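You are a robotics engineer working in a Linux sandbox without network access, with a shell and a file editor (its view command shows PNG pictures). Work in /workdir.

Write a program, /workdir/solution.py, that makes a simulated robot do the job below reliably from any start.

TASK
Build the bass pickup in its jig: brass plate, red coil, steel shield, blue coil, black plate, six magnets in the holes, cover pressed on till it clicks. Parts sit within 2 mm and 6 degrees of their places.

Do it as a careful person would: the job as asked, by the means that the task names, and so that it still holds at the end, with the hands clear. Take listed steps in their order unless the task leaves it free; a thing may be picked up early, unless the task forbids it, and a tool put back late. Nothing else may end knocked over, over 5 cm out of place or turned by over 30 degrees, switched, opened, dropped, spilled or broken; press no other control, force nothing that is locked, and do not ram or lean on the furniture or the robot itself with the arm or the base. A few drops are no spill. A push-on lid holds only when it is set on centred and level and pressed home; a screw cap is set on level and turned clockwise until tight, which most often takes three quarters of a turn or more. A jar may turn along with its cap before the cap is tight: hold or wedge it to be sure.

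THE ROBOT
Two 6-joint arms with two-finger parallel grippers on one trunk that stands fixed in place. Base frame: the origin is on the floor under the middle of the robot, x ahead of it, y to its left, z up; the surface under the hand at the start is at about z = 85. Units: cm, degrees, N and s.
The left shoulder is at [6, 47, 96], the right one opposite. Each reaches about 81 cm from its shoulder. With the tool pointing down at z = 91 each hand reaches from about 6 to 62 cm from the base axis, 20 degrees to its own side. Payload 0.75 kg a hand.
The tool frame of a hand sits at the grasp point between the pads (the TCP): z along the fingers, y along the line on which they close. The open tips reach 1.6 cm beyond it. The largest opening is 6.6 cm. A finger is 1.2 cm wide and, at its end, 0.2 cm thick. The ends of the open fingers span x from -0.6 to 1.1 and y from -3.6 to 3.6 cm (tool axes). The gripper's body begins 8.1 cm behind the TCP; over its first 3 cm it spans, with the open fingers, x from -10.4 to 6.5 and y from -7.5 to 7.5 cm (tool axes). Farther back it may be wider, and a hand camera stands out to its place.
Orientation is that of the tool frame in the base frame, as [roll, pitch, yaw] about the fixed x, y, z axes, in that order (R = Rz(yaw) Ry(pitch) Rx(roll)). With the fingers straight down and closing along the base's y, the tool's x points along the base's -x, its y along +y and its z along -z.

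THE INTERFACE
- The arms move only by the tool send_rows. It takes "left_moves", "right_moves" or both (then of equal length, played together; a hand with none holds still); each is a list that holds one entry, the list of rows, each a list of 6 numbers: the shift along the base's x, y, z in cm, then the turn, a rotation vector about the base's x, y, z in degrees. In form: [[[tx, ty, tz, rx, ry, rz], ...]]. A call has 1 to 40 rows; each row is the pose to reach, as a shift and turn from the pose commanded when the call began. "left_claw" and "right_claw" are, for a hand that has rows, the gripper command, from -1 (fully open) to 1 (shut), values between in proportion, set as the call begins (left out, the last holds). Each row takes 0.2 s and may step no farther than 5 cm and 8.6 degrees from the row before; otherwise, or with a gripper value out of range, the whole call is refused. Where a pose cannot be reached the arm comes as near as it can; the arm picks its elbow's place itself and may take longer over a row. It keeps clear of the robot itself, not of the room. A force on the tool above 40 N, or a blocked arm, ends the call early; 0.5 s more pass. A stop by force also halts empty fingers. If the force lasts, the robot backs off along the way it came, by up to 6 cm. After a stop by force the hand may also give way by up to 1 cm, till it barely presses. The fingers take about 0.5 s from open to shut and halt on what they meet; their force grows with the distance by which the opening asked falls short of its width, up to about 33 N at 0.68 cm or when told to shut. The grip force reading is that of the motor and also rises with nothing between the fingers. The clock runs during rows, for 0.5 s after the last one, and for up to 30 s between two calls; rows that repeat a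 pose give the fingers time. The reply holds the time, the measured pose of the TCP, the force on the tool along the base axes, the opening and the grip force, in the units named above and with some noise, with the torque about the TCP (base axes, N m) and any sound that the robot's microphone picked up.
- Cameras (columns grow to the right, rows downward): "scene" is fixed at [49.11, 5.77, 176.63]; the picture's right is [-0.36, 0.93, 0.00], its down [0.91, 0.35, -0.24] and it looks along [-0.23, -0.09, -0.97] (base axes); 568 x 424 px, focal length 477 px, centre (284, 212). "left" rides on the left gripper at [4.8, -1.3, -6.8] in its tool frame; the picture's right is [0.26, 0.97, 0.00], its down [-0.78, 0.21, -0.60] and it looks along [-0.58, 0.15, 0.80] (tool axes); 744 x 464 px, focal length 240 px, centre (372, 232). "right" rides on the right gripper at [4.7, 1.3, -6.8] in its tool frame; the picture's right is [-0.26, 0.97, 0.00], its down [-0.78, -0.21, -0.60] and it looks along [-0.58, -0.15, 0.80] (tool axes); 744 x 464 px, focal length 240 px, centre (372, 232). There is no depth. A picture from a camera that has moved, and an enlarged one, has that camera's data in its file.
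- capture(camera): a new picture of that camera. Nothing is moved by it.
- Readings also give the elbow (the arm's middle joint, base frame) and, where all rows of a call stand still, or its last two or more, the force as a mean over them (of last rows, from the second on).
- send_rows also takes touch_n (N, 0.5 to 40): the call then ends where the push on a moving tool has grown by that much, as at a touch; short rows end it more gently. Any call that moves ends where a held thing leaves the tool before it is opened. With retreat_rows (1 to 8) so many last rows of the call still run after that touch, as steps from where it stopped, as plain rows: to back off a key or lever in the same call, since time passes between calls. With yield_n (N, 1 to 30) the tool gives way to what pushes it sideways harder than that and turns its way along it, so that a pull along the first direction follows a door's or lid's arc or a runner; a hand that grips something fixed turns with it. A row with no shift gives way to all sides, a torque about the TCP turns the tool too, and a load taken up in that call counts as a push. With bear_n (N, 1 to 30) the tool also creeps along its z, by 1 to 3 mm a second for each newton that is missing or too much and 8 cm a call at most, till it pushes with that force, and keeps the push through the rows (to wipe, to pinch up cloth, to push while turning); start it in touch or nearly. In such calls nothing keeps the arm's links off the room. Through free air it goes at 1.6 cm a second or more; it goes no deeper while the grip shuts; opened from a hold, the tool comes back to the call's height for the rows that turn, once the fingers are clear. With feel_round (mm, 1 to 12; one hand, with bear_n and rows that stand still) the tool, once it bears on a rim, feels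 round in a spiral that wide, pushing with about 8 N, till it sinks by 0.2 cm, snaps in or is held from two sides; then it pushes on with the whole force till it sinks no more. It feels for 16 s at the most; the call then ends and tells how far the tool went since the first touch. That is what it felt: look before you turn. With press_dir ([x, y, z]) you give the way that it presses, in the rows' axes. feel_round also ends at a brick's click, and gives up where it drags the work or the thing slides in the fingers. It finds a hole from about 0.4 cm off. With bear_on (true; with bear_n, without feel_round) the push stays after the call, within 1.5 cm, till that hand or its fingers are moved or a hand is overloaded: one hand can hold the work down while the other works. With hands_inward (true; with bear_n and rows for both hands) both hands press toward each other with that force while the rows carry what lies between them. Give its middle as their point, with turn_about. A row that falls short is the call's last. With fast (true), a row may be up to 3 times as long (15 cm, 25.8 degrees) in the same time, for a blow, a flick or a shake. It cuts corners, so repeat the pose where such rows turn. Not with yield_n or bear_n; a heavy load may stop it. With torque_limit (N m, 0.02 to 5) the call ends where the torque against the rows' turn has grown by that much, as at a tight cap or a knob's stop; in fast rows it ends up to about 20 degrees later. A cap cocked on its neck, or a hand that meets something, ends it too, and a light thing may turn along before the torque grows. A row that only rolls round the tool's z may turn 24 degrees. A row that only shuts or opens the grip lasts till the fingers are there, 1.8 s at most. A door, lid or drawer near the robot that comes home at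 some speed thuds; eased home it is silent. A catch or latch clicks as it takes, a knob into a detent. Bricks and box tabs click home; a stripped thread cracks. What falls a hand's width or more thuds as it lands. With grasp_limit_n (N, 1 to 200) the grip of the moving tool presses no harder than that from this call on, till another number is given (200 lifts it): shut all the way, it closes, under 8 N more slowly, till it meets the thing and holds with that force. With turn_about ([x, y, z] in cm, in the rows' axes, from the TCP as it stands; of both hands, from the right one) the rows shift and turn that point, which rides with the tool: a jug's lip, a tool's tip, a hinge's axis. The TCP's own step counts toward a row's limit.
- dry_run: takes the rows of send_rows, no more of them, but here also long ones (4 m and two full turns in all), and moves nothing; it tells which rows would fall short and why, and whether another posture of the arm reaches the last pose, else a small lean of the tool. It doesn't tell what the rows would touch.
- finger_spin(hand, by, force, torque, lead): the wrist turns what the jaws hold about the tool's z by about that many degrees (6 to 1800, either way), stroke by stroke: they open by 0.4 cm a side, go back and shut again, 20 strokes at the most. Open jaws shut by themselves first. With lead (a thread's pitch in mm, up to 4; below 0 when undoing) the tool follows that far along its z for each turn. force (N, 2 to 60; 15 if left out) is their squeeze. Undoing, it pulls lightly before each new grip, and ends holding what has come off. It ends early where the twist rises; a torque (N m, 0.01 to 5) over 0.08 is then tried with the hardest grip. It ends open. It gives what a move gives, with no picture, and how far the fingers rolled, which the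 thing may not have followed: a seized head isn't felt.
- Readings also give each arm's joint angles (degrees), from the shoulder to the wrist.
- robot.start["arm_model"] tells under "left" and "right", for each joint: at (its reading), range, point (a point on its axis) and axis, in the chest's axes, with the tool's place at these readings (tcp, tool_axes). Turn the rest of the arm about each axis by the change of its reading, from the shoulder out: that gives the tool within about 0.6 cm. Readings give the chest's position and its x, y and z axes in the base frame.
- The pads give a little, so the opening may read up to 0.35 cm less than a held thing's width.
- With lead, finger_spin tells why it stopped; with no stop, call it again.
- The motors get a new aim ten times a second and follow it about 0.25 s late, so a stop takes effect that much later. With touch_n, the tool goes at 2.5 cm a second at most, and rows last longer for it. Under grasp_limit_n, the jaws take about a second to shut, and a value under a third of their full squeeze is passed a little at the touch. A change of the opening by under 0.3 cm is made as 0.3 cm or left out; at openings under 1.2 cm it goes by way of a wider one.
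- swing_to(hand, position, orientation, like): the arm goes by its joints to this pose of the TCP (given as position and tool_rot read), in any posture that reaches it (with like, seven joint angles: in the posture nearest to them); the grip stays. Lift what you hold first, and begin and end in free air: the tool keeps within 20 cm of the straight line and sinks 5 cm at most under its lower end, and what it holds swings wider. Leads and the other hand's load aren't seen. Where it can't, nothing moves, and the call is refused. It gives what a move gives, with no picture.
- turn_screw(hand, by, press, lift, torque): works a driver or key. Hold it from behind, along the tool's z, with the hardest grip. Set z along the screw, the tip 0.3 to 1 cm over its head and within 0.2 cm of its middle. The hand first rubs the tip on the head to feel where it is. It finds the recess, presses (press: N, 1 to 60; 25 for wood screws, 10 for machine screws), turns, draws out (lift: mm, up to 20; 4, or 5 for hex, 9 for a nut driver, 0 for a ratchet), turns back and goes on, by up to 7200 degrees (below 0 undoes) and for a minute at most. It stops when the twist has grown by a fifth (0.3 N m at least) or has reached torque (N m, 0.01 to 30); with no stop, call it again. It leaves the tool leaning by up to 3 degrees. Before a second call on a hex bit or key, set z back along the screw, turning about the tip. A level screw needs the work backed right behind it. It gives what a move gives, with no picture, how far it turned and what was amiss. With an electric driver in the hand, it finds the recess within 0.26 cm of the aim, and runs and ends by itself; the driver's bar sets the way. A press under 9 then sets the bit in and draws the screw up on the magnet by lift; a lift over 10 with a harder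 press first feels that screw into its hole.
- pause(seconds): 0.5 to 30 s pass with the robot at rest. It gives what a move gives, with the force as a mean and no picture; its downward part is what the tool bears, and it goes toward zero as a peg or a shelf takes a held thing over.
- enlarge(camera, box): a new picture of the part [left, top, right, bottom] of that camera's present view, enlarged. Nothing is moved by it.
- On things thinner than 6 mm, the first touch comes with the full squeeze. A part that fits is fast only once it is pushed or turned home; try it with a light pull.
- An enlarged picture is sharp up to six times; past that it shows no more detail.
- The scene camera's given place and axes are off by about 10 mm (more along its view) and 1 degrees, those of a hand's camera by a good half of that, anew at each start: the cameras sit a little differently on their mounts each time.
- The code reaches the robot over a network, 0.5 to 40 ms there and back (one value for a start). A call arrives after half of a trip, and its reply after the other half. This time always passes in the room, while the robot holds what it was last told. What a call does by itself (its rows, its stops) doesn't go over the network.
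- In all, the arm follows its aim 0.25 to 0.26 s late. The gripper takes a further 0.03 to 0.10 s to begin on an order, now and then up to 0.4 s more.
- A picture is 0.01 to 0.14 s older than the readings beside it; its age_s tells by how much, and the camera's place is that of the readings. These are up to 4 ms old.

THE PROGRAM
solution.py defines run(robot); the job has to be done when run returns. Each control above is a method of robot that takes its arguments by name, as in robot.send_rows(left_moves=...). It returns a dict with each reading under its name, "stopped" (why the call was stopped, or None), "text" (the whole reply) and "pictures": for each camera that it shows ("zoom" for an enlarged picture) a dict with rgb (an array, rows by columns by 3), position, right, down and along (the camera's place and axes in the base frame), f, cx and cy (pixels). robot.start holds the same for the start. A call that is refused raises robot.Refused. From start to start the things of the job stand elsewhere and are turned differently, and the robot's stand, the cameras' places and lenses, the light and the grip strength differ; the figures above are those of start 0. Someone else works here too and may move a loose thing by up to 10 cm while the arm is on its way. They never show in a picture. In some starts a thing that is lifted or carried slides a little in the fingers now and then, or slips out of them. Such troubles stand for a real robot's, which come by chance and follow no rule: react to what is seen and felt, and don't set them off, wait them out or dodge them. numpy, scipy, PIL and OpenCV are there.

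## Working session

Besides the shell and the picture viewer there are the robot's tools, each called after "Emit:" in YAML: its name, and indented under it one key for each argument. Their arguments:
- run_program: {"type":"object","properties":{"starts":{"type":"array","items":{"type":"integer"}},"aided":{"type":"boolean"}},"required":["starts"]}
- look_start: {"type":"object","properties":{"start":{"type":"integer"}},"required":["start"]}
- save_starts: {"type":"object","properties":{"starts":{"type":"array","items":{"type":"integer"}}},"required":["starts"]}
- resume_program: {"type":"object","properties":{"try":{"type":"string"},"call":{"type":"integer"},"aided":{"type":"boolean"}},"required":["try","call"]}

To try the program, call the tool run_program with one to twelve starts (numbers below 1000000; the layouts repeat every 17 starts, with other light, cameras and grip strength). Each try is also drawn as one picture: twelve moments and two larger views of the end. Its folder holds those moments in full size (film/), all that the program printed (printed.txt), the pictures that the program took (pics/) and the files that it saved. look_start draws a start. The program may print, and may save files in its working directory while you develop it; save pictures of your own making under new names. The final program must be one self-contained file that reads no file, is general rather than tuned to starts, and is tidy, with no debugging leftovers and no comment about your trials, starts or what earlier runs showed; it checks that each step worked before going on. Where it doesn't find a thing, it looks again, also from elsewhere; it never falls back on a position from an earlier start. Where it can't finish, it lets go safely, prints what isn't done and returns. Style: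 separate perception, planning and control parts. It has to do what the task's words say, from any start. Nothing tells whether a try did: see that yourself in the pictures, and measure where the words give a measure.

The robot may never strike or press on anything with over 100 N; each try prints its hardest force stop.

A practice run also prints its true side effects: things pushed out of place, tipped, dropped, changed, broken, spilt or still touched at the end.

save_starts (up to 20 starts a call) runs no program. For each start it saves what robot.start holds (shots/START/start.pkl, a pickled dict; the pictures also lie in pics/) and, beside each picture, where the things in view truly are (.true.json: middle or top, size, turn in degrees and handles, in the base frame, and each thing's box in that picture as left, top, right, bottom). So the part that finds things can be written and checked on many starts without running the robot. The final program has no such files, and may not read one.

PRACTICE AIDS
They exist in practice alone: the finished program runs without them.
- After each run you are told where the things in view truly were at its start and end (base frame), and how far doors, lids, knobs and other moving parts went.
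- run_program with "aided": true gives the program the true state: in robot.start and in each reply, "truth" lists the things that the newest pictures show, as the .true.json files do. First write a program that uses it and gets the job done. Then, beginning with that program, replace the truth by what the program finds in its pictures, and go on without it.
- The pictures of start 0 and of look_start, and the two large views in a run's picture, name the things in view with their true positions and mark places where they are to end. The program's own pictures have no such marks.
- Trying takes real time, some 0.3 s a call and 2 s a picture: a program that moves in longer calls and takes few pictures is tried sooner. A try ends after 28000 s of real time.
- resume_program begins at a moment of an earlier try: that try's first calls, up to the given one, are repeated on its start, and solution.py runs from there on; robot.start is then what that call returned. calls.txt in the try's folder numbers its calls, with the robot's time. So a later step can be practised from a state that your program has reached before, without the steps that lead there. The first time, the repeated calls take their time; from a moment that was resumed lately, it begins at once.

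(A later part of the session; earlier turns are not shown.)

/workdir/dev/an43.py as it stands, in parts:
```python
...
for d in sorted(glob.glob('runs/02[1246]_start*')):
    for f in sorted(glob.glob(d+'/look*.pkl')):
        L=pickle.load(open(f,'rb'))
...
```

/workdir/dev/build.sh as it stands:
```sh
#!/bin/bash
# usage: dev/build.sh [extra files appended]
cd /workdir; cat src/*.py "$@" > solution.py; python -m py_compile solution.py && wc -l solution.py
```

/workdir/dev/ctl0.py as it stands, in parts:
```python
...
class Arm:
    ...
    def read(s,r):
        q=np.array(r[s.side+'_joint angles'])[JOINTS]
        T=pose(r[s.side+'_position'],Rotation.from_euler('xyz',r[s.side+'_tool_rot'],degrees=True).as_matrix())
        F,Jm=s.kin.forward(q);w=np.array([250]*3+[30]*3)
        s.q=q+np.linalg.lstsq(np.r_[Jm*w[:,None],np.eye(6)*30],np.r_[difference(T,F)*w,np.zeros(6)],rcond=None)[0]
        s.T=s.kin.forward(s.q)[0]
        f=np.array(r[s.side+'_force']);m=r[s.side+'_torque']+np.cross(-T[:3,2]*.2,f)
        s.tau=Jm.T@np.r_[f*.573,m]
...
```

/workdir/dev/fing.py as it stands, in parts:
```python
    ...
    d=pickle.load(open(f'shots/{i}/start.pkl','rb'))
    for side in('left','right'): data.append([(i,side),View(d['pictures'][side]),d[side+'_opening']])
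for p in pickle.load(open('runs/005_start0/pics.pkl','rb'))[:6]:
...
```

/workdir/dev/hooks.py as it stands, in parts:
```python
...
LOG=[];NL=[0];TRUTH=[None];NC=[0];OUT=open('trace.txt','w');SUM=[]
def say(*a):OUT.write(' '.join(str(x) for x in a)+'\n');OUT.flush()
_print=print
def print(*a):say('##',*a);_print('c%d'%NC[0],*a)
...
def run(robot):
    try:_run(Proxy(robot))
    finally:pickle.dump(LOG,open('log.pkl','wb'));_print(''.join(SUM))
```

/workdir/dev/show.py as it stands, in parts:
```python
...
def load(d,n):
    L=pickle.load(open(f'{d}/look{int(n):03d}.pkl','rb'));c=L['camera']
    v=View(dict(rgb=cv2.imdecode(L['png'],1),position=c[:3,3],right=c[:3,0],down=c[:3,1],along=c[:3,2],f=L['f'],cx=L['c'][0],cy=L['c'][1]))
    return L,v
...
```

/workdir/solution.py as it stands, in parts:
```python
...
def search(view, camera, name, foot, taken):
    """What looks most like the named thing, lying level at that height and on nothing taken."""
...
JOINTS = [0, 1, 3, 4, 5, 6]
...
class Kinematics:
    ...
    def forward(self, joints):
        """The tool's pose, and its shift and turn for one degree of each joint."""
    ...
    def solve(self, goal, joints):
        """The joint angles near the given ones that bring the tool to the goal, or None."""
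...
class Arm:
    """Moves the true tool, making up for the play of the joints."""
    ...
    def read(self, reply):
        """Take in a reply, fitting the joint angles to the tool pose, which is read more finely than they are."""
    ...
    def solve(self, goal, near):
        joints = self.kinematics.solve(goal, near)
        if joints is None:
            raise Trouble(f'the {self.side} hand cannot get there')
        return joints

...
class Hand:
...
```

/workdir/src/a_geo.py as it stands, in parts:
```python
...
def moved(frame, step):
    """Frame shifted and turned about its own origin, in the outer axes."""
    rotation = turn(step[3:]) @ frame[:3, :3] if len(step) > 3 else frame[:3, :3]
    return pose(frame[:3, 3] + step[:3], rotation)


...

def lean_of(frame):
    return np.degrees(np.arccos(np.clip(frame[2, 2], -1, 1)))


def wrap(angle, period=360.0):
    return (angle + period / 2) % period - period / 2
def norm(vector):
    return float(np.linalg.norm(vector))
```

```bash
cd /workdir && cat src/c_vision.py
```

```text
# ======================================================================================
# Perception, part 1: fitting modelled edges to pictures.
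# ======================================================================================

SPACING = 2.5     # pixels between the places at which an edge is measured
EDGE_NOISE = 1.5  # pixels; generous, since neighbouring measurements err alike
# Doubts of the pose of a thing on the bench: the spread of its shift and turn, in the base's axes.
AT_REST = np.array([0.05, 0.05, 0.03, 0.2, 0.2, 0.25])
RELEASED = np.array([0.1, 0.1, 0.2, 1.2, 1.2, 0.5])
ROUGH = np.array([0.5, 0.5, 0, 0, 0, 2.5])
ASTRAY = np.array([0.5, 0.5, 0.6, 3.0, 3.0, 3.0])


class Thing:
    """A shape at a pose; doubt is the spread of that pose's shift and turn."""

    def __init__(self, name, frame, doubt=(0, 0, 0, 0, 0, 0), shape=None):
        self.name = name
        self.shape = shape or SHAPES[name]
        self.frame = frame
        self.doubt = np.array(doubt, float)
        self.loose = False  # whether it may turn out to be farther off than that
        self.seen = 0.0     # length of its edges in view at the last fit, in pixels
        self.support = 0.0  # share of that length which the picture bore out

    @property
    def shown(self):
        """A magnet mirrors its surroundings, so that less of its outline stands out."""
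        return self.seen > 30 and self.support > (0.4 if self.name == 'magnet' else 0.5)

    def take_over(self, found):
        self.frame, self.seen, self.support = found.frame, found.seen, found.support
        self.doubt = np.minimum(self.doubt, np.maximum(found.doubt, AT_REST))


def edge_contrast(rgb):
    """Squared contrast at each pixel, with the edge's direction as a doubled angle."""
    smooth = cv2.GaussianBlur(rgb.astype(np.float32), (0, 0), 0.8)
    scale = 1 / (8 * (40 + 0.4 * cv2.GaussianBlur(smooth.mean(axis=2), (0, 0), 3)))[..., None]
    across = cv2.Sobel(smooth, cv2.CV_32F, 1, 0) * scale
    down = cv2.Sobel(smooth, cv2.CV_32F, 0, 1) * scale
    return np.dstack([(across ** 2 - down ** 2).sum(axis=2), 2 * (across * down).sum(axis=2)])


def edge_field(contrast, blur):
    """Edge directions, all of about equal strength, spread over that many pixels."""
    strength = np.linalg.norm(contrast, axis=2, keepdims=True)
    return cv2.GaussianBlur(contrast / (strength + 0.06 ** 2), (0, 0), blur)


class View:
    """One picture, ready for the search for edges."""

    def __init__(self, picture):
        axes = np.array([picture['right'], picture['down'], picture['along']], float).T
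        self.camera = pose(picture['position'], Rotation.from_matrix(axes).as_matrix())
        self.focal = float(picture['f'])
        self.centre = np.array([picture['cx'], picture['cy']], float)
        self.rgb = np.asarray(picture['rgb'], np.uint8)
        self.size = np.array(self.rgb.shape[1::-1])
        self.free = np.ones(self.rgb.shape[:2], np.uint8)
        self.contrast = edge_contrast(self.rgb)
        self.fields = {}

    def pixels(self, local):
        return self.centre + self.focal * local[..., :2] / np.maximum(local[..., 2:], 0.05)

    def project(self, points, camera):
        return self.pixels(apply(inverse(camera), points))

    def sample(self, image, pixels):
        grid = (pixels - 0.5).astype(np.float32)
        return cv2.remap(image, grid[..., 0], grid[..., 1], cv2.INTER_LINEAR, borderMode=cv2.BORDER_CONSTANT)

    def shows(self, pixels, margin=3):
        inside = np.all((pixels > margin) & (pixels < self.size - margin), axis=-1)
        cells = np.clip(pixels, 0, self.size - 1).astype(int)
        return inside & (self.free[cells[..., 1], cells[..., 0]] > 0)

    def blank(self, corners, camera):
        """Leave out what lies behind the solid with these corners."""
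        pixels = np.clip(self.project(corners, camera), -5000, 5000)
        cv2.fillPoly(self.free, [cv2.convexHull(pixels.astype(np.int32))], 0)
        self.fields = {}

    def field(self, blur):
        if blur not in self.fields:
            self.fields[blur] = edge_field(self.contrast * self.free[..., None], blur)
        return self.fields[blur]

    def nearest_edges(self, pixels, normals, reach):
        """Offset along each normal to the likeliest edge, and how clear that edge is."""
        steps = np.arange(-np.ceil(reach) - 1, np.ceil(reach) + 1.1, 0.5 if reach < 4 else 1.0)
        contrast = self.sample(self.contrast, pixels[:, None] + steps[:, None] * normals[:, None])
        strength = np.sqrt(np.maximum(0, np.einsum('nsk,nk->ns', contrast, doubled(normals))))
        before, here, after = strength[:, :-2], strength[:, 1:-1], strength[:, 2:]
        clear = np.where((here >= before) & (here > after), here ** 2 / (here ** 2 + 0.05 ** 2), 0)
        best = np.argmax(clear * np.sqrt(here) * np.exp(-0.5 * (steps[1:-1] / (0.6 * reach)) ** 2), axis=1)
        rows = np.arange(len(pixels))
        before, here, after = before[rows, best], here[rows, best], after[rows, best]
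        between = np.clip(0.5 * (after - before) / (2 * here - before - after + 1e-9), -0.5, 0.5)
        return steps[best + 1] + between * (steps[1] - steps[0]), clear[rows, best]


def doubled(normals):
    return np.stack([normals[..., 0] ** 2 - normals[..., 1] ** 2, 2 * normals[..., 0] * normals[..., 1]], axis=-1)


def hidden(points, eye, thing, margin):
    """Whether the thing's blocks, grown by the margin, stand between the eye and each point."""
    if not thing.shape.blocks:
        return np.zeros(len(points), bool)
    inward = inverse(thing.frame)
    start = apply(inward, eye)
    rays = apply(inward, points) - start
    blocks = np.array(thing.shape.blocks) + np.outer([-1, 1], [margin, margin, -0.02]) - start
    cuts = blocks[None] / np.where(np.abs(rays) < 1e-9, 1e-9, rays)[:, None, None]
    enter, leave = cuts.min(axis=2).max(axis=2), cuts.max(axis=2).min(axis=2)
    return np.any((enter < leave) & (enter < 1) & (leave > 0), axis=1)


def image_normals(view, camera, points, tangents):
    """Pixels of the points, the edges' normals there and the pixels that one sample spans."""
    pixels = view.project(points, camera)
    along = view.project(points + SAMPLE * tangents, camera) - pixels
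    span = np.linalg.norm(along, axis=1) + 1e-9
    return pixels, along[:, ::-1] * [1, -1] / span[:, None], span


def visible_edges(view, camera, thing, others):
    """Points, tangents and weights of the thing's edges that can be told apart in the view."""
    eye = apply(inverse(thing.frame), camera[:3, 3])
    edges = thing.shape.edges.copy()
    sideways = np.cross(edges[:, 3:6], eye - edges[:, :3])
    edges[:, :3] += edges[:, 12:] * sideways / (np.linalg.norm(sideways, axis=1, keepdims=True) + 1e-9)
    local_camera = inverse(thing.frame) @ camera
    pixels, normals, span = image_normals(view, local_camera, edges[:, :3], edges[:, 3:6])
    wall = np.abs(np.sum(normals * (view.project(edges[:, :3] - np.outer(edges[:, 9], [0, 0, 1]), local_camera)
                                    - pixels), axis=1))
    facing = np.sum(edges[:, 6:9] * (eye - edges[:, :3]), axis=1) > 0
    usable = np.where(edges[:, 11] > 0, facing & ((wall > 3.5) | (edges[:, 10] >= 1)),
                      ~facing | (wall < 0.7) | (wall > 3.5))
    usable &= view.shows(pixels) & (apply(inverse(local_camera), edges[:, :3])[:, 2] > 1)
    chosen = np.flatnonzero(usable)
    travelled = np.cumsum(np.minimum(span[chosen], SPACING)) // SPACING
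    edges = edges[chosen[np.diff(travelled, prepend=0) > 0]]
    points = apply(thing.frame, edges[:, :3])
    shown = ~hidden(points, camera[:3, 3], thing, -0.15)
    for other in others:
        if other is not thing:
            shown &= ~hidden(points, camera[:3, 3], other, 0.08)
    return edges[shown, :3], edges[shown, 3:6], edges[shown, 10]


def pixel_slopes(view, camera, points, normals):
    """How far each point's pixel goes along its normal when the point is shifted."""
    local = apply(inverse(camera), points)
    slope = np.c_[normals, -np.sum(normals * local[:, :2], axis=1) / local[:, 2]] * view.focal / local[:, 2:]
    return slope @ camera[:3, :3].T


def measure(view, camera, frame, edges, reach):
    """Pixel offsets of the edges, their weights, and the offsets' change with a shift of each point."""
    points, tangents = apply(frame, edges[0]), edges[1] @ frame[:3, :3].T
    pixels, normals, _ = image_normals(view, camera, points, tangents)
    offsets, clear = view.nearest_edges(pixels, normals, reach)
    return points, offsets, clear * edges[2], pixel_slopes(view, camera, points, normals)


def voting_weights(tangents, trust):
    """The edges' weights in judging a match; the few crosswise ones alone show a lengthwise shift."""
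    across, along = (trust * tangents[:, axis] ** 2 for axis in (1, 0))
    return trust + across * np.clip(along.sum() / (across.sum() + 4) - 1, 0, 4)


def motion_slopes(points, slope, centre):
    """Change of each pixel offset with a shift of the points and their turn about the centre."""
    return np.c_[slope, np.radians(np.cross(points - centre, slope))]


def spread(doubt):
    return np.diag(np.maximum(doubt, 1e-4) ** 2)


@dataclass
class Fit:
    """A camera and things as a picture shows them."""
    camera: np.ndarray
    covariance: np.ndarray
    things: list

    @property
    def seen(self):
        return sum(thing.seen for thing in self.things)

    @property
    def support(self):
        return sum(thing.seen * thing.support for thing in self.things) / max(1.0, self.seen)


def fit(views, camera, covariance, things, blockers=(), reaches=(4, 3, 2, 1.5), start=None):
    """Adjust a camera and copies of the things, within their doubts, till the edges match the views.

    The views share the camera. Start is a first guess for the camera and each thing.
    """
    priors = [camera] + [thing.frame for thing in things]
    frames = list(start or priors)
    things = [copy.copy(thing) for thing in things]
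    stiffness = block_diag(np.linalg.inv(covariance), *(np.linalg.inv(spread(thing.doubt)) for thing in things))
    for index, reach in enumerate(reaches):
        for thing, frame in zip(things, frames[1:]):
            thing.frame, thing.seen, thing.support = frame, 0.0, 0.0
        if index in (0, len(reaches) - 2):
            sights = [(number, view, visible_edges(view, frames[0], thing, things + list(blockers)))
                      for number, thing in enumerate(things) for view in views]
            sights = [sight for sight in sights if len(sight[2][0])]
        if not sights:
            return Fit(camera, covariance, things)
        measured = []
        for number, view, edges in sights:
            points, offsets, weights, slope = measure(view, frames[0], frames[number + 1], edges, reach)
            rows = np.zeros((len(points), len(stiffness)))
            rows[:, :6] = -motion_slopes(points, slope, frames[0][:3, 3])
            rows[:, 6 * number + 6:6 * number + 12] = motion_slopes(points, slope, frames[number + 1][:3, 3])
            owners = np.full(len(points), number)
            measured.append((rows, offsets, weights, edges[2], voting_weights(*edges[1:]), owners))
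        rows, offsets, weights, trust, votes, owners = map(np.concatenate, zip(*measured))
        pull = stiffness @ np.concatenate([difference(prior, frame) for prior, frame in zip(priors, frames)])
        step = np.zeros(len(stiffness))
        for width in (0.7, 0.45, 0.3):
            robust = weights / (1 + ((offsets - rows @ step) / (width * reach)) ** 2) ** 2 / EDGE_NOISE ** 2
            information = rows.T @ (rows * robust[:, None]) + stiffness
            step = np.linalg.solve(information, rows.T @ (robust * offsets) + pull)
        frames = [moved(frame, part) for frame, part in zip(frames, step.reshape(-1, 6))]
    agreed = votes * weights / trust * (np.abs(offsets - rows @ step) < 1.0)
    posterior = np.linalg.inv(information)
    for number, thing in enumerate(things):
        thing.frame = frames[number + 1]
        thing.seen = SPACING * trust[owners == number].sum()
        thing.support = agreed[owners == number].sum() / max(votes[owners == number].sum(), 1.0)
        thing.doubt = np.sqrt(np.diag(posterior))[6 * number + 6:6 * number + 12]
    return Fit(frames[0], posterior[:6, :6], things)


def motions_about(centre, steps):
    motions = np.tile(np.eye(4), (len(steps), 1, 1))
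    motions[:, :3, :3] = Rotation.from_rotvec(steps[:, 3:], degrees=True).as_matrix()
    motions[:, :3, 3] = centre + steps[:, :3] - motions[:, :3, :3] @ centre
    return motions


def lattice(counts):
    """All integer vectors within the ellipsoid of these half axes."""
    axes = [np.arange(-int(count), int(count) + 1) for count in counts]
    grid = np.stack(np.meshgrid(*axes, indexing='ij'), axis=-1).reshape(-1, len(counts))
    return grid[np.sum((grid / np.maximum(counts, 1e-9)) ** 2, axis=1) <= 1.2]


def likely_motions(view, camera, things, blockers, centre, covariance, count=3):
    """The rigid motions of all the things together, about the centre, that best match the view.

    The motions that the covariance allows are tried coarsely on blurred edges, the best ever more finely.
    """
    sights = [(thing, visible_edges(view, camera, thing, list(things) + list(blockers))) for thing in things]
    points = np.vstack([apply(thing.frame, edges[0]) for thing, edges in sights])
    tangents = np.vstack([edges[1] @ thing.frame[:3, :3].T for thing, edges in sights])
    trust = np.concatenate([voting_weights(*edges[1:]) for _, edges in sights])
    if len(points) < 10:
        return []
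    points, tangents, trust = (part[::1 + len(points) // 260] for part in (points, tangents, trust))
    normals = image_normals(view, camera, points, tangents)[1]
    directions = doubled(normals) * trust[:, None]
    root = np.linalg.cholesky(covariance)
    slopes = motion_slopes(points, pixel_slopes(view, camera, points, normals), centre) @ root
    _, pixel_spread, axes = np.linalg.svd(slopes / np.sqrt(len(points)), full_matrices=False)
    pixel_spread += 1e-6
    per_pixel = axes @ root.T / pixel_spread[:, None]
    pitch = 2.0
    while np.prod(2 * np.floor(3 * pixel_spread / pitch) + 1) > 250000:
        pitch *= 1.15
    trials = lattice(3 * pixel_spread / pitch) * pitch
    while True:
        field, scores = view.field(0.6 * pitch), []
        for batch in np.array_split(trials, 1 + len(trials) // 2000):
            local = inverse(camera) @ motions_about(centre, batch @ per_pixel)
            landing = view.pixels(points @ local[:, :3, :3].transpose(0, 2, 1) + local[:, None, :3, 3])
            scores.append(np.einsum('mnk,nk->m', view.sample(field, landing), directions))
        scores = np.concatenate(scores) * np.exp(-0.01 * np.sum((trials / pixel_spread) ** 2, axis=1))
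        best = []
        while len(best) < (count if pitch <= 2 else 10 * count) and scores.max() > -np.inf:
            best.append(trials[np.argmax(scores)])
            scores[np.linalg.norm(trials - best[-1], axis=1) < 1.5 * pitch] = -np.inf
        if pitch <= 2:
            return list(motions_about(centre, np.array(best) @ per_pixel))
        pitch = max(2.0, pitch / 1.8)
        trials = np.vstack(np.array(best)[:, None] + lattice(1.6 * (3 * pixel_spread > pitch)) * pitch)


def place_camera(views, camera, covariance, things, blockers=()):
    """The best fit of a camera whose pose may be far off."""
    motions = likely_motions(views[-1], camera, things, blockers, camera[:3, 3], covariance)
    starts = [[inverse(motion) @ camera] + [thing.frame for thing in things] for motion in motions] + [None]
    return max((fit(views, camera, covariance, things, blockers, start=start) for start in starts),
               key=lambda result: result.support)


def place_thing(view, camera, thing, blockers=()):
    """The best fit of a thing whose pose may be far off, seen by a camera whose pose is known."""
    motions = likely_motions(view, camera, [thing], blockers, thing.frame[:3, 3], spread(thing.doubt))
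    starts = [[camera, motion @ thing.frame] for motion in motions] + [None]
    return max((fit([view], camera, spread(np.zeros(6)), [thing], blockers, start=start) for start in starts),
               key=lambda result: result.support).things[0]
```

```bash
cd /workdir && cat > dev/unused.py <<'E'
import ast,collections,re
src=open('solution.py').read();tree=ast.parse(src)
uses=collections.Counter()
for n in ast.walk(tree):
    if isinstance(n,ast.Name) and isinstance(n.ctx,ast.Load):uses[n.id]+=1
    if isinstance(n,ast.Attribute) and isinstance(n.ctx,ast.Load):uses[n.attr]+=1
for n in ast.walk(tree):
    if isinstance(n,(ast.FunctionDef,ast.ClassDef)) and not uses[n.name] and not n.name.startswith('__'):print('unused def',n.name,n.lineno)
    if isinstance(n,ast.Name) and isinstance(n.ctx,ast.Store) and not uses[n.id] and n.id!='_':print('unused name',n.id,n.lineno)
    if isinstance(n,ast.Attribute) and isinstance(n.ctx,ast.Store) and not uses[n.attr]:print('unused attr',n.attr,n.lineno)
    if isinstance(n,ast.FunctionDef):
        loads={m.id for m in ast.walk(n) if isinstance(m,ast.Name) and isinstance(m.ctx,ast.Load)}
        for a in n.args.args:
            if a.arg not in loads and a.arg!='self':print('unused arg',n.name,a.arg)
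        for m in ast.walk(n):
            if isinstance(m,ast.Name) and isinstance(m.ctx,ast.Store) and m.id not in loads and m.id!='_':print('unused local',n.name,m.id)
print('max line',max(map(len,src.split('\n'))))
print([l for l in src.split('\n') if re.search(r'truth|open\(|pickle|trial|debug|start \d',l)])
E
python dev/unused.py; grep -n "print(" solution.py; sed -n 80,92p solution.py; sed -n 244,256p solution.py
```

```text
unused def lean_of 77
unused def run 1823
max line 119
['    trials = lattice(3 * pixel_spread / pitch) * pitch', '        for batch in np.array_split(trials, 1 + len(trials) // 2000):', '        scores = np.concatenate(scores) * np.exp(-0.01 * np.sum((trials / pixel_spread) ** 2, axis=1))', '            best.append(trials[np.argmax(scores)])', '            scores[np.linalg.norm(trials - best[-1], axis=1) < 1.5 * pitch] = -np.inf', '        trials = np.vstack(np.array(best)[:, None] + lattice(1.6 * (3 * pixel_spread > pitch)) * pitch)']
1799:                print(f'Trying again, as {trouble}.')
1820:                print(f'The hand is not clear yet, as {trouble}.')
1827:        print('The pickup is built.')
1829:        print(f"Giving up, as {trouble}. Not done: {', '.join(job.to_do)}.")

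def wrap(angle, period=360.0):
    return (angle + period / 2) % period - period / 2


def norm(vector):
    return float(np.linalg.norm(vector))


# ======================================================================================
# What the things look like. A thing's frame sits in the middle of its underside, with x
# along its length and z up.
# ======================================================================================

def finger_hulls(opening):
    """For each finger, the corners of two solids that together enclose it, in the tool frame."""
    sections = [(1.66, -0.33, 0.79, -0.04, 0.3), (-0.9, -1.24, 1.33, 0.17, 1.4),
                (-2.2, -1.72, 1.55, 0.28, 1.95), (-5.5, -3.0, 2.3, 0.3, 5.8)]
    return [np.array([[x, side * (opening / 2 + y), z] for z, *spans in sections[first:first + count]
                      for x in spans[:2] for y in spans[2:]])
            for side in (-1, 1) for first, count in ((0, 3), (2, 2))]

# ======================================================================================
# Perception, part 1: fitting modelled edges to pictures.
# ======================================================================================
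```

```bash
cd /workdir && cat dev/replay.py dev/common.py | head -70; cat dev/t21.py | head -60
```

```text
# replay.py rundir first last [carry]: rerun Eye.look on saved looks
import sys;_a=sys.argv;sys.argv=_a[:1]
exec(open('dev/show.py').read());exec(src('f','g'));sys.argv=_a
np.set_printoptions(precision=2,suppress=True,linewidth=220)
class Rb:pass
rb=Rb();rb.start=pickle.load(open('shots/0/start.pkl','rb'))
arms={s:Arm(rb,s) for s in('left','right')};eyes={s:Eye(rb,arms[s]) for s in arms}
def replay(d,n,things=None,fresh=True):
    L,v=load(d,n);a=arms[L['side']];e=eyes[L['side']]
    if fresh:a.calibration.state=L['state'].copy();a.calibration.covariance=L['cov'].copy()
    else:a.calibration.travelled(L['q']-a.joints)
    a.joints=L['q'];a.opening=L['opening'];e.mount=L['mount']
    e.held=L['held'] and Thing(*L['held'])
    if things is None:
        things=[Thing(*t) for t in L['things']]
        for t,l in zip(things,L.get('loose',[True]*99)):t.loose=l and (t.name!='jig' or n<5)
    def cap():e.view=v;return v
    e.capture=cap;was=[t.frame for t in things];t0=time.time()
    ok=e.look(things,[things[i] for i in L['focus']])
    print(n,ok,'%.1fs'%(time.time()-t0),' '.join('%s:%d/%d'%(t.name[:3],t.seen,100*t.support)+(str(difference(t.frame,w)[[0,1,5]]) if norm(difference(t.frame,w)[:3])>.3 else '') for t,w in zip(things,was) if t.seen>60))
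    return things,e
if __name__=='__main__' and len(sys.argv)>3:
    things=None;done=set()
    for n in range(int(sys.argv[2]),int(sys.argv[3])+1):
        s=load(sys.argv[1],n)[0]['side'];c='carry' in sys.argv
        things,e=replay(sys.argv[1],n,things if c else None,not c or s not in done);done.add(s)
import sys,pickle,json,time,glob
def src(*names):
    return '\n'.join(open(f).read() for n in names for f in sorted(glob.glob('/workdir/src/%s*.py'%n)))
def draw(view,camera,things,blockers=(),s=2,gamma=1):
    im=cv2.resize((255*(view.rgb/255.)**gamma).astype(np.uint8),None,fx=s,fy=s,interpolation=cv2.INTER_CUBIC)
    for t in things:
        e=visible_edges(view,camera,t,list(things)+list(blockers))
        if not len(e[0]): continue
        pts,off,w,_=measure(view,camera,t.frame,e,2)
        for p,o,ww in zip(view.project(pts,camera),off,w/e[2]):
            c=(0,255,0) if abs(o)<1 and ww>.3 else (255,0,255)
            cv2.circle(im,(int((p[0]*s-.5)*16),int((p[1]*s-.5)*16)),12,c,-1,cv2.LINE_AA,4)
    return im
def save(ims,fn,cols=2):
    h=max(i.shape[0] for i in ims);w=max(i.shape[1] for i in ims)
    ims=[np.pad(i,((0,h-i.shape[0]),(0,w-i.shape[1]),(0,0))) for i in ims]
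    ims+= [0*ims[0]]*(-len(ims)%cols)
    cv2.imwrite(fn,np.vstack([np.hstack(ims[k:k+cols]) for k in range(0,len(ims),cols)])[:,:,::-1])
def truth(i):
    T={}
    for c in ['scene','left','right']:
        for t in json.load(open(f'/workdir/shots/{i}/pics/000_{c}.true.json'))['things']: T[(t['name'],tuple(t['centre']))]=t
    out=[]
    for t in T.values():
        n={'pole magnet':'magnet','pickup cover':'cover','pickup parts rack':'parts rack'}.get(t['name'],t['name'])
        if n in SHAPES: out.append(Thing(n,flat_pose([t['centre'][0],t['centre'][1],t['foot_top_z'][0]],t['yaw'])))
    return out
def truth_of(lst):
    out=[]
    for t in lst:
        n={'pole magnet':'magnet','pickup cover':'cover','pickup parts rack':'parts rack'}.get(t['name'],t['name'])
        if n in SHAPES: out.append(Thing(n,flat_pose([t['centre'][0],t['centre'][1],t['foot_top_z'][0]],t['yaw'])))
    return out
def compare(things,T):
    "similarity fit of estimate to truth"
    P=[(t,min((u for u in T if u.name==t.name or {u.name,t.name}=={'black plate','steel shield'}),key=lambda u:norm(u.frame[:2,3]-t.frame[:2,3]))) for t in things if t.name!='magnet' and any(u.name==t.name for u in T)]
    P=[(t,u) for t,u in P if norm(u.frame[:2,3]-t.frame[:2,3])<5.5]
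    a=np.array([complex(*t.frame[:2,3]) for t,u in P]);b=np.array([complex(*u.frame[:2,3]) for t,u in P])
    k=np.vdot(b-b.mean(),a-a.mean())/np.vdot(b-b.mean(),b-b.mean());r=a-a.mean()-k*(b-b.mean())
    return 'scale %.3f yaw %.1f shift (%.1f %.1f) res '%(abs(k),np.angle(k,deg=True),(a-b).mean().real,(a-b).mean().imag)+' '.join('%s(%.2f %.2f)'%(t.name[:3],x.real,x.imag) for (t,u),x in zip(P,r))
# offline survey: scene picture + saved survey looks
exec(open('dev/replay.py').read().split("if __name__")[0])
import io,contextlib,re
from PIL import Image
for d in [d for d in sys.argv[1:] if len(glob.glob(d+'/pics/*scene.png'))>1]:
    f=sorted(glob.glob(d+'/pics/*scene.png'))[1];J=json.load(open(f[:-3]+'json'));J['rgb']=np.array(Image.open(f).convert('RGB'))
    scene=View(J);S=Stock();T=truth(int(d.split('start')[1])%17);t0=time.time()
    S.guess_missing(scene,scene.camera);S.gauge(scene);miss=[n for n in TINTS if n not in S.named]
    N=int(re.search(r'views (\d+)',open(d+'/trace.txt').read()).group(1));sights=[];done=set();searched=0;log=[]
    for n in range(1,N+1):
        L,v=load(d,n);a=arms[L['side']];e=eyes[L['side']]
        if L['side'] not in done:a.calibration.state=L['state'].copy();a.calibration.covariance=L['cov'].copy();done.add(L['side'])
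        else:a.calibration.travelled(L['q']-a.joints)
        a.joints=L['q'];a.opening=L['opening'];e.mount=L['mount'];e.held=None
        def cap():e.view=v;return v
        e.capture=cap
        if e.look(S.things):sights.append((e.view,e.camera));S.review(*sights[-1])
        log.append(' '.join('%s%d'%(t.name[:2],100*t.support) for t in S.named.values() if t.seen>100 and t.support<.7))
        if n>=4:
            u=S.unproven;S.prove_missing(sights[searched:]);searched=len(sights)
            if not S.unproven:break
    S.conclude(sights)
    r=compare(list(S.named.values()),T);bad=max(abs(float(x)) for x in re.findall(r'-?\d+\.\d\d(?=[ )])',r.split('res')[1]))>.35 or r.count('(')<len([t for t in T if t.name!='magnet'])
    if bad or n>4 or S.unproven or miss:print(d[-11:],'n',n,'of',N,miss,u,S.unproven,r if bad else '',flush=True)
    continue
    print(d[-7:],'n',n,'miss',miss,u,S.unproven,'%.0fs'%(time.time()-t0),compare(list(S.named.values()),T),[t.name for t in S.named.values() if t.frame[2,3]<86 and t.name not in FURNISHINGS],log)
```

```bash
cd /workdir && python - <<'E'
p='src/a_geo.py';s=open(p).read()
old='''def lean_of(frame):
    return np.degrees(np.arccos(np.clip(frame[2, 2], -1, 1)))


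'''
assert old in s
s=s.replace(old,'')
s='''"""Builds a bass pickup in its jig: five layers, six magnets and the cover.

Everything is found by fitting modelled edges to pictures. The same fits tell where each hand truly is and how
it holds a part, so every part is lined up by sight, lowered by feel, and inspected before the next is fetched.
"""

'''+s
open(p,'w').write(s)
p='src/c_vision.py';s=open(p).read()
if not s.startswith('\n\n'):s='\n'+s
open(p,'w').write(s)
p='dev/hooks.py';s=open(p).read()
s=s.replace("def say(*a)","def lean_of(frame):return np.degrees(np.arccos(np.clip(frame[2,2],-1,1)))\ndef say(*a)",1)
open(p,'w').write(s)
E
dev/build.sh; python dev/unused.py | head -3
cat > dev/fuzz.py <<'E'
# offline: stand-in robot; pictures from a real run by nearest pose, spoiled at random
import sys,pickle,glob,random,traceback,time
exec(open('/workdir/solution.py').read())
import json
from PIL import Image
class Refused(Exception):pass
class Fake:
    Refused=Refused
    def __init__(s,d,seed,bad):
        s.rng=random.Random(seed);s.bad=bad
        s.start=pickle.load(open('/workdir/shots/%d/start.pkl'%(int(d.split('start')[1])%17),'rb'))
        s.arms={k:Arm(s,k) for k in('left','right')}
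        s.state={k:v for k,v in s.start.items() if k!='pictures'};s.n=0
        s.looks=[pickle.load(open(f,'rb')) for f in sorted(glob.glob(d+'/look*.pkl'))]
        f=sorted(glob.glob(d+'/pics/*scene.png'))[1];s.scene=json.load(open(f[:-3]+'json'));s.scene['rgb']=np.array(Image.open(f).convert('RGB'))
    def send_rows(s,**k):
        s.n+=1
        if s.n>700:raise SystemExit
        side='left' if 'left_moves' in k else 'right';a=s.arms[side]
        if s.rng.random()<s.bad/20:raise Refused('fuzz')
        q=s.state[side+'_joint angles'];q0=np.array(q)[JOINTS]
        goal=moved(a.kinematics.forward(q0)[0],np.array(k[side+'_moves'][0][-1]))
        q1=a.kinematics.solve(goal,q0)
        if q1 is None:q1=q0
        q=np.array(q,float);q[JOINTS]=q1;F=a.kinematics.forward(q1)[0]
        s.state.update({side+'_joint angles':q.tolist(),side+'_position':F[:3,3].tolist(),side+'_tool_rot':Rotation.from_matrix(F[:3,:3]).as_euler('xyz',degrees=True).tolist()})
        if side+'_claw' in k:
            o=(1-k[side+'_claw'])/2*6.6
            s.state[side+'_opening']=o if o>0 else s.rng.choice([0,2.6,2.6,3.3,3.3,.85])
        return dict(s.state,stopped='fuzz' if s.rng.random()<s.bad/20 else None,text='')
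    def capture(s,camera):
        if camera=='scene':P=dict(s.scene)
        else:
            q=np.array(s.state[camera+'_joint angles'])[JOINTS]
            L=min((L for L in s.looks if L['side']==camera),key=lambda L:norm(L['q']-q))
            P=dict(s.start['pictures'][camera],rgb=cv2.imdecode(L['png'],1),f=L['f'],cx=L['c'][0],cy=L['c'][1])
        r=s.rng.random()
        if r<s.bad/2:P['rgb']=0*P['rgb']+s.rng.choice([0,128,255])
        elif r<s.bad:P['rgb']=np.random.randint(0,255,P['rgb'].shape).astype(np.uint8)
        return dict(s.state,pictures={camera:P})
Hand.calibrate=lambda self:None
ATTEMPTS=4
for seed in range(int(sys.argv[1]),int(sys.argv[2])):
    rng=random.Random(seed);d=rng.choice(sorted(glob.glob('/workdir/runs/031_*')));bad=rng.choice([0,.1,.3,.6,1.0])
    r=Fake(d,seed,bad);t=time.time();out=[];_p=print
    print=lambda *a:out.append(a[0][:70])
    try:run(r)
    except SystemExit:out.append('cut')
    except Exception:out.append('CRASH '+traceback.format_exc()[-900:])
    print=_p;print(seed,bad,r.n,'%.0fs'%(time.time()-t),[o.replace('Trying again, as ','')[:45] if not o.startswith('CRASH') else o for o in out],flush=True)
E
(OMP_NUM_THREADS=1 timeout 540 python -W ignore dev/fuzz.py 0 30 > dev/f1.txt 2>&1 & OMP_NUM_THREADS=1 timeout 540 python -W ignore dev/fuzz.py 30 60 > dev/f2.txt 2>&1; wait); cat dev/f1.txt dev/f2.txt | cut -c1-1300
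```

```text
1833 solution.py
unused def run 1826
max line 119
['    trials = lattice(3 * pixel_spread / pitch) * pitch', '        for batch in np.array_split(trials, 1 + len(trials) // 2000):', '        scores = np.concatenate(scores) * np.exp(-0.01 * np.sum((trials / pixel_spread) ** 2, axis=1))', '            best.append(trials[np.argmax(scores)])', '            scores[np.linalg.norm(trials - best[-1], axis=1) < 1.5 * pitch] = -np.inf', '        trials = np.vstack(np.array(best)[:, None] + lattice(1.6 * (3 * pixel_spread > pitch)) * pitch)']
0 0.6 60 82s ['the brass plate is not where it was.', 'the brass plate is not to be found.', 'the brass plate is not to be found.', 'the brass plate is not to be found.', 'Giving up, as 4 attempts at one step failed. ']
1 1.0 21 13s ['a move was refused: fuzz.', 'the left hand was stopped: fuzz.', 'a move was refused: fuzz.', 'the jig is not to be found.', 'Giving up, as 4 attempts at one step failed. ']
2 0 63 41s ['the fingers missed the brass plate.', 'the brass plate is not where it was.', 'the fingers missed the brass plate.', 'the brass plate is not where it was.', 'Giving up, as 4 attempts at one step failed. ']
3 1.0 22 18s ['the left hand was stopped: fuzz.', 'the left hand was stopped: fuzz.', 'a move was refused: fuzz.', 'the jig is not to be found.', 'Giving up, as 4 attempts at one step failed. ']
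4 0.3 35 44s ['the left hand was stopped: fuzz.', 'the brass plate is not where it was.', 'the right hand was stopped: fuzz.', 'the brass plate is not where it was.', 'Giving up, as 4 attempts at one step failed. ']
5 0.3 38 25s ['a move was refused: fuzz.', 'the left hand was stopped: fuzz.', 'the fingers missed the brass plate.', 'the fingers missed the brass plate.', 'Giving up, as 4 attempts at one step failed. ']
6 0 74 45s ['the fingers missed the brass plate.', 'the fingers missed the brass plate.', 'the jig is not seen where it should be.', 'the fingers missed the brass plate.', 'Giving up, as 4 attempts at one step failed. ']
7 0.1 68 127s ['the brass plate is not where it was.', 'the brass plate is not where it was.', 'the brass plate is not to be found.', 'the brass plate is not to be found.', 'Giving up, as 4 attempts at one step failed. ']
8 0.3 42 81s ['the jig is not to be found.', 'the brass plate is not where it was.', 'a move was refused: fuzz.', 'the brass plate is not to be found.', 'Giving up, as 4 attempts at one step failed. ']
9 1.0 25 16s ['the left hand was stopped: fuzz.', 'the left hand was stopped: fuzz.', 'the right hand was stopped: fuzz.', 'a move was refused: fuzz.', 'Giving up, as 4 attempts at one step failed. ']
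30 0.3 64 104s ['the brass plate is not where it was.', 'the brass plate is not where it was.', 'the brass plate is not where it was.', 'the fingers missed the brass plate.', 'Giving up, as 4 attempts at one step failed. ']
31 0.6 70 40s ['the jig is not to be found.', 'the fingers missed the brass plate.', 'a move was refused: fuzz.', 'the jig is not seen where it should be.', 'Giving up, as 4 attempts at one step failed. ']
32 0.1 45 28s ['the right hand was stopped: fuzz.', 'the jig is not to be found.', 'the left hand was stopped: fuzz.', 'a move was refused: fuzz.', 'Giving up, as 4 attempts at one step failed. ']
33 0.1 52 55s ['the brass plate is not where it was.', 'the fingers missed the brass plate.', 'the fingers missed the brass plate.', 'the fingers missed the brass plate.', 'Giving up, as 4 attempts at one step failed. ']
34 0.3 75 95s ['the jig is not seen where it should be.', 'the fingers missed the brass plate.', 'the brass plate is not where it was.', 'the brass plate is not to be found.', 'Giving up, as 4 attempts at one step failed. ']
35 0.3 20 30s ['a move was refused: fuzz.', 'the brass plate is not where it was.', 'the brass plate is not where it was.', 'a move was refused: fuzz.', 'Giving up, as 4 attempts at one step failed. ']
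36 0 89 129s ['the jig is not seen where it should be.', 'the brass plate is not where it was.', 'the brass plate is not to be found.', 'the fingers missed the brass plate.', 'Giving up, as 4 attempts at one step failed. ']
37 1.0 17 16s ['the left hand was stopped: fuzz.', 'a move was refused: fuzz.', 'the left hand was stopped: fuzz.', 'a move was refused: fuzz.', 'Giving up, as 4 attempts at one step failed. ']
```

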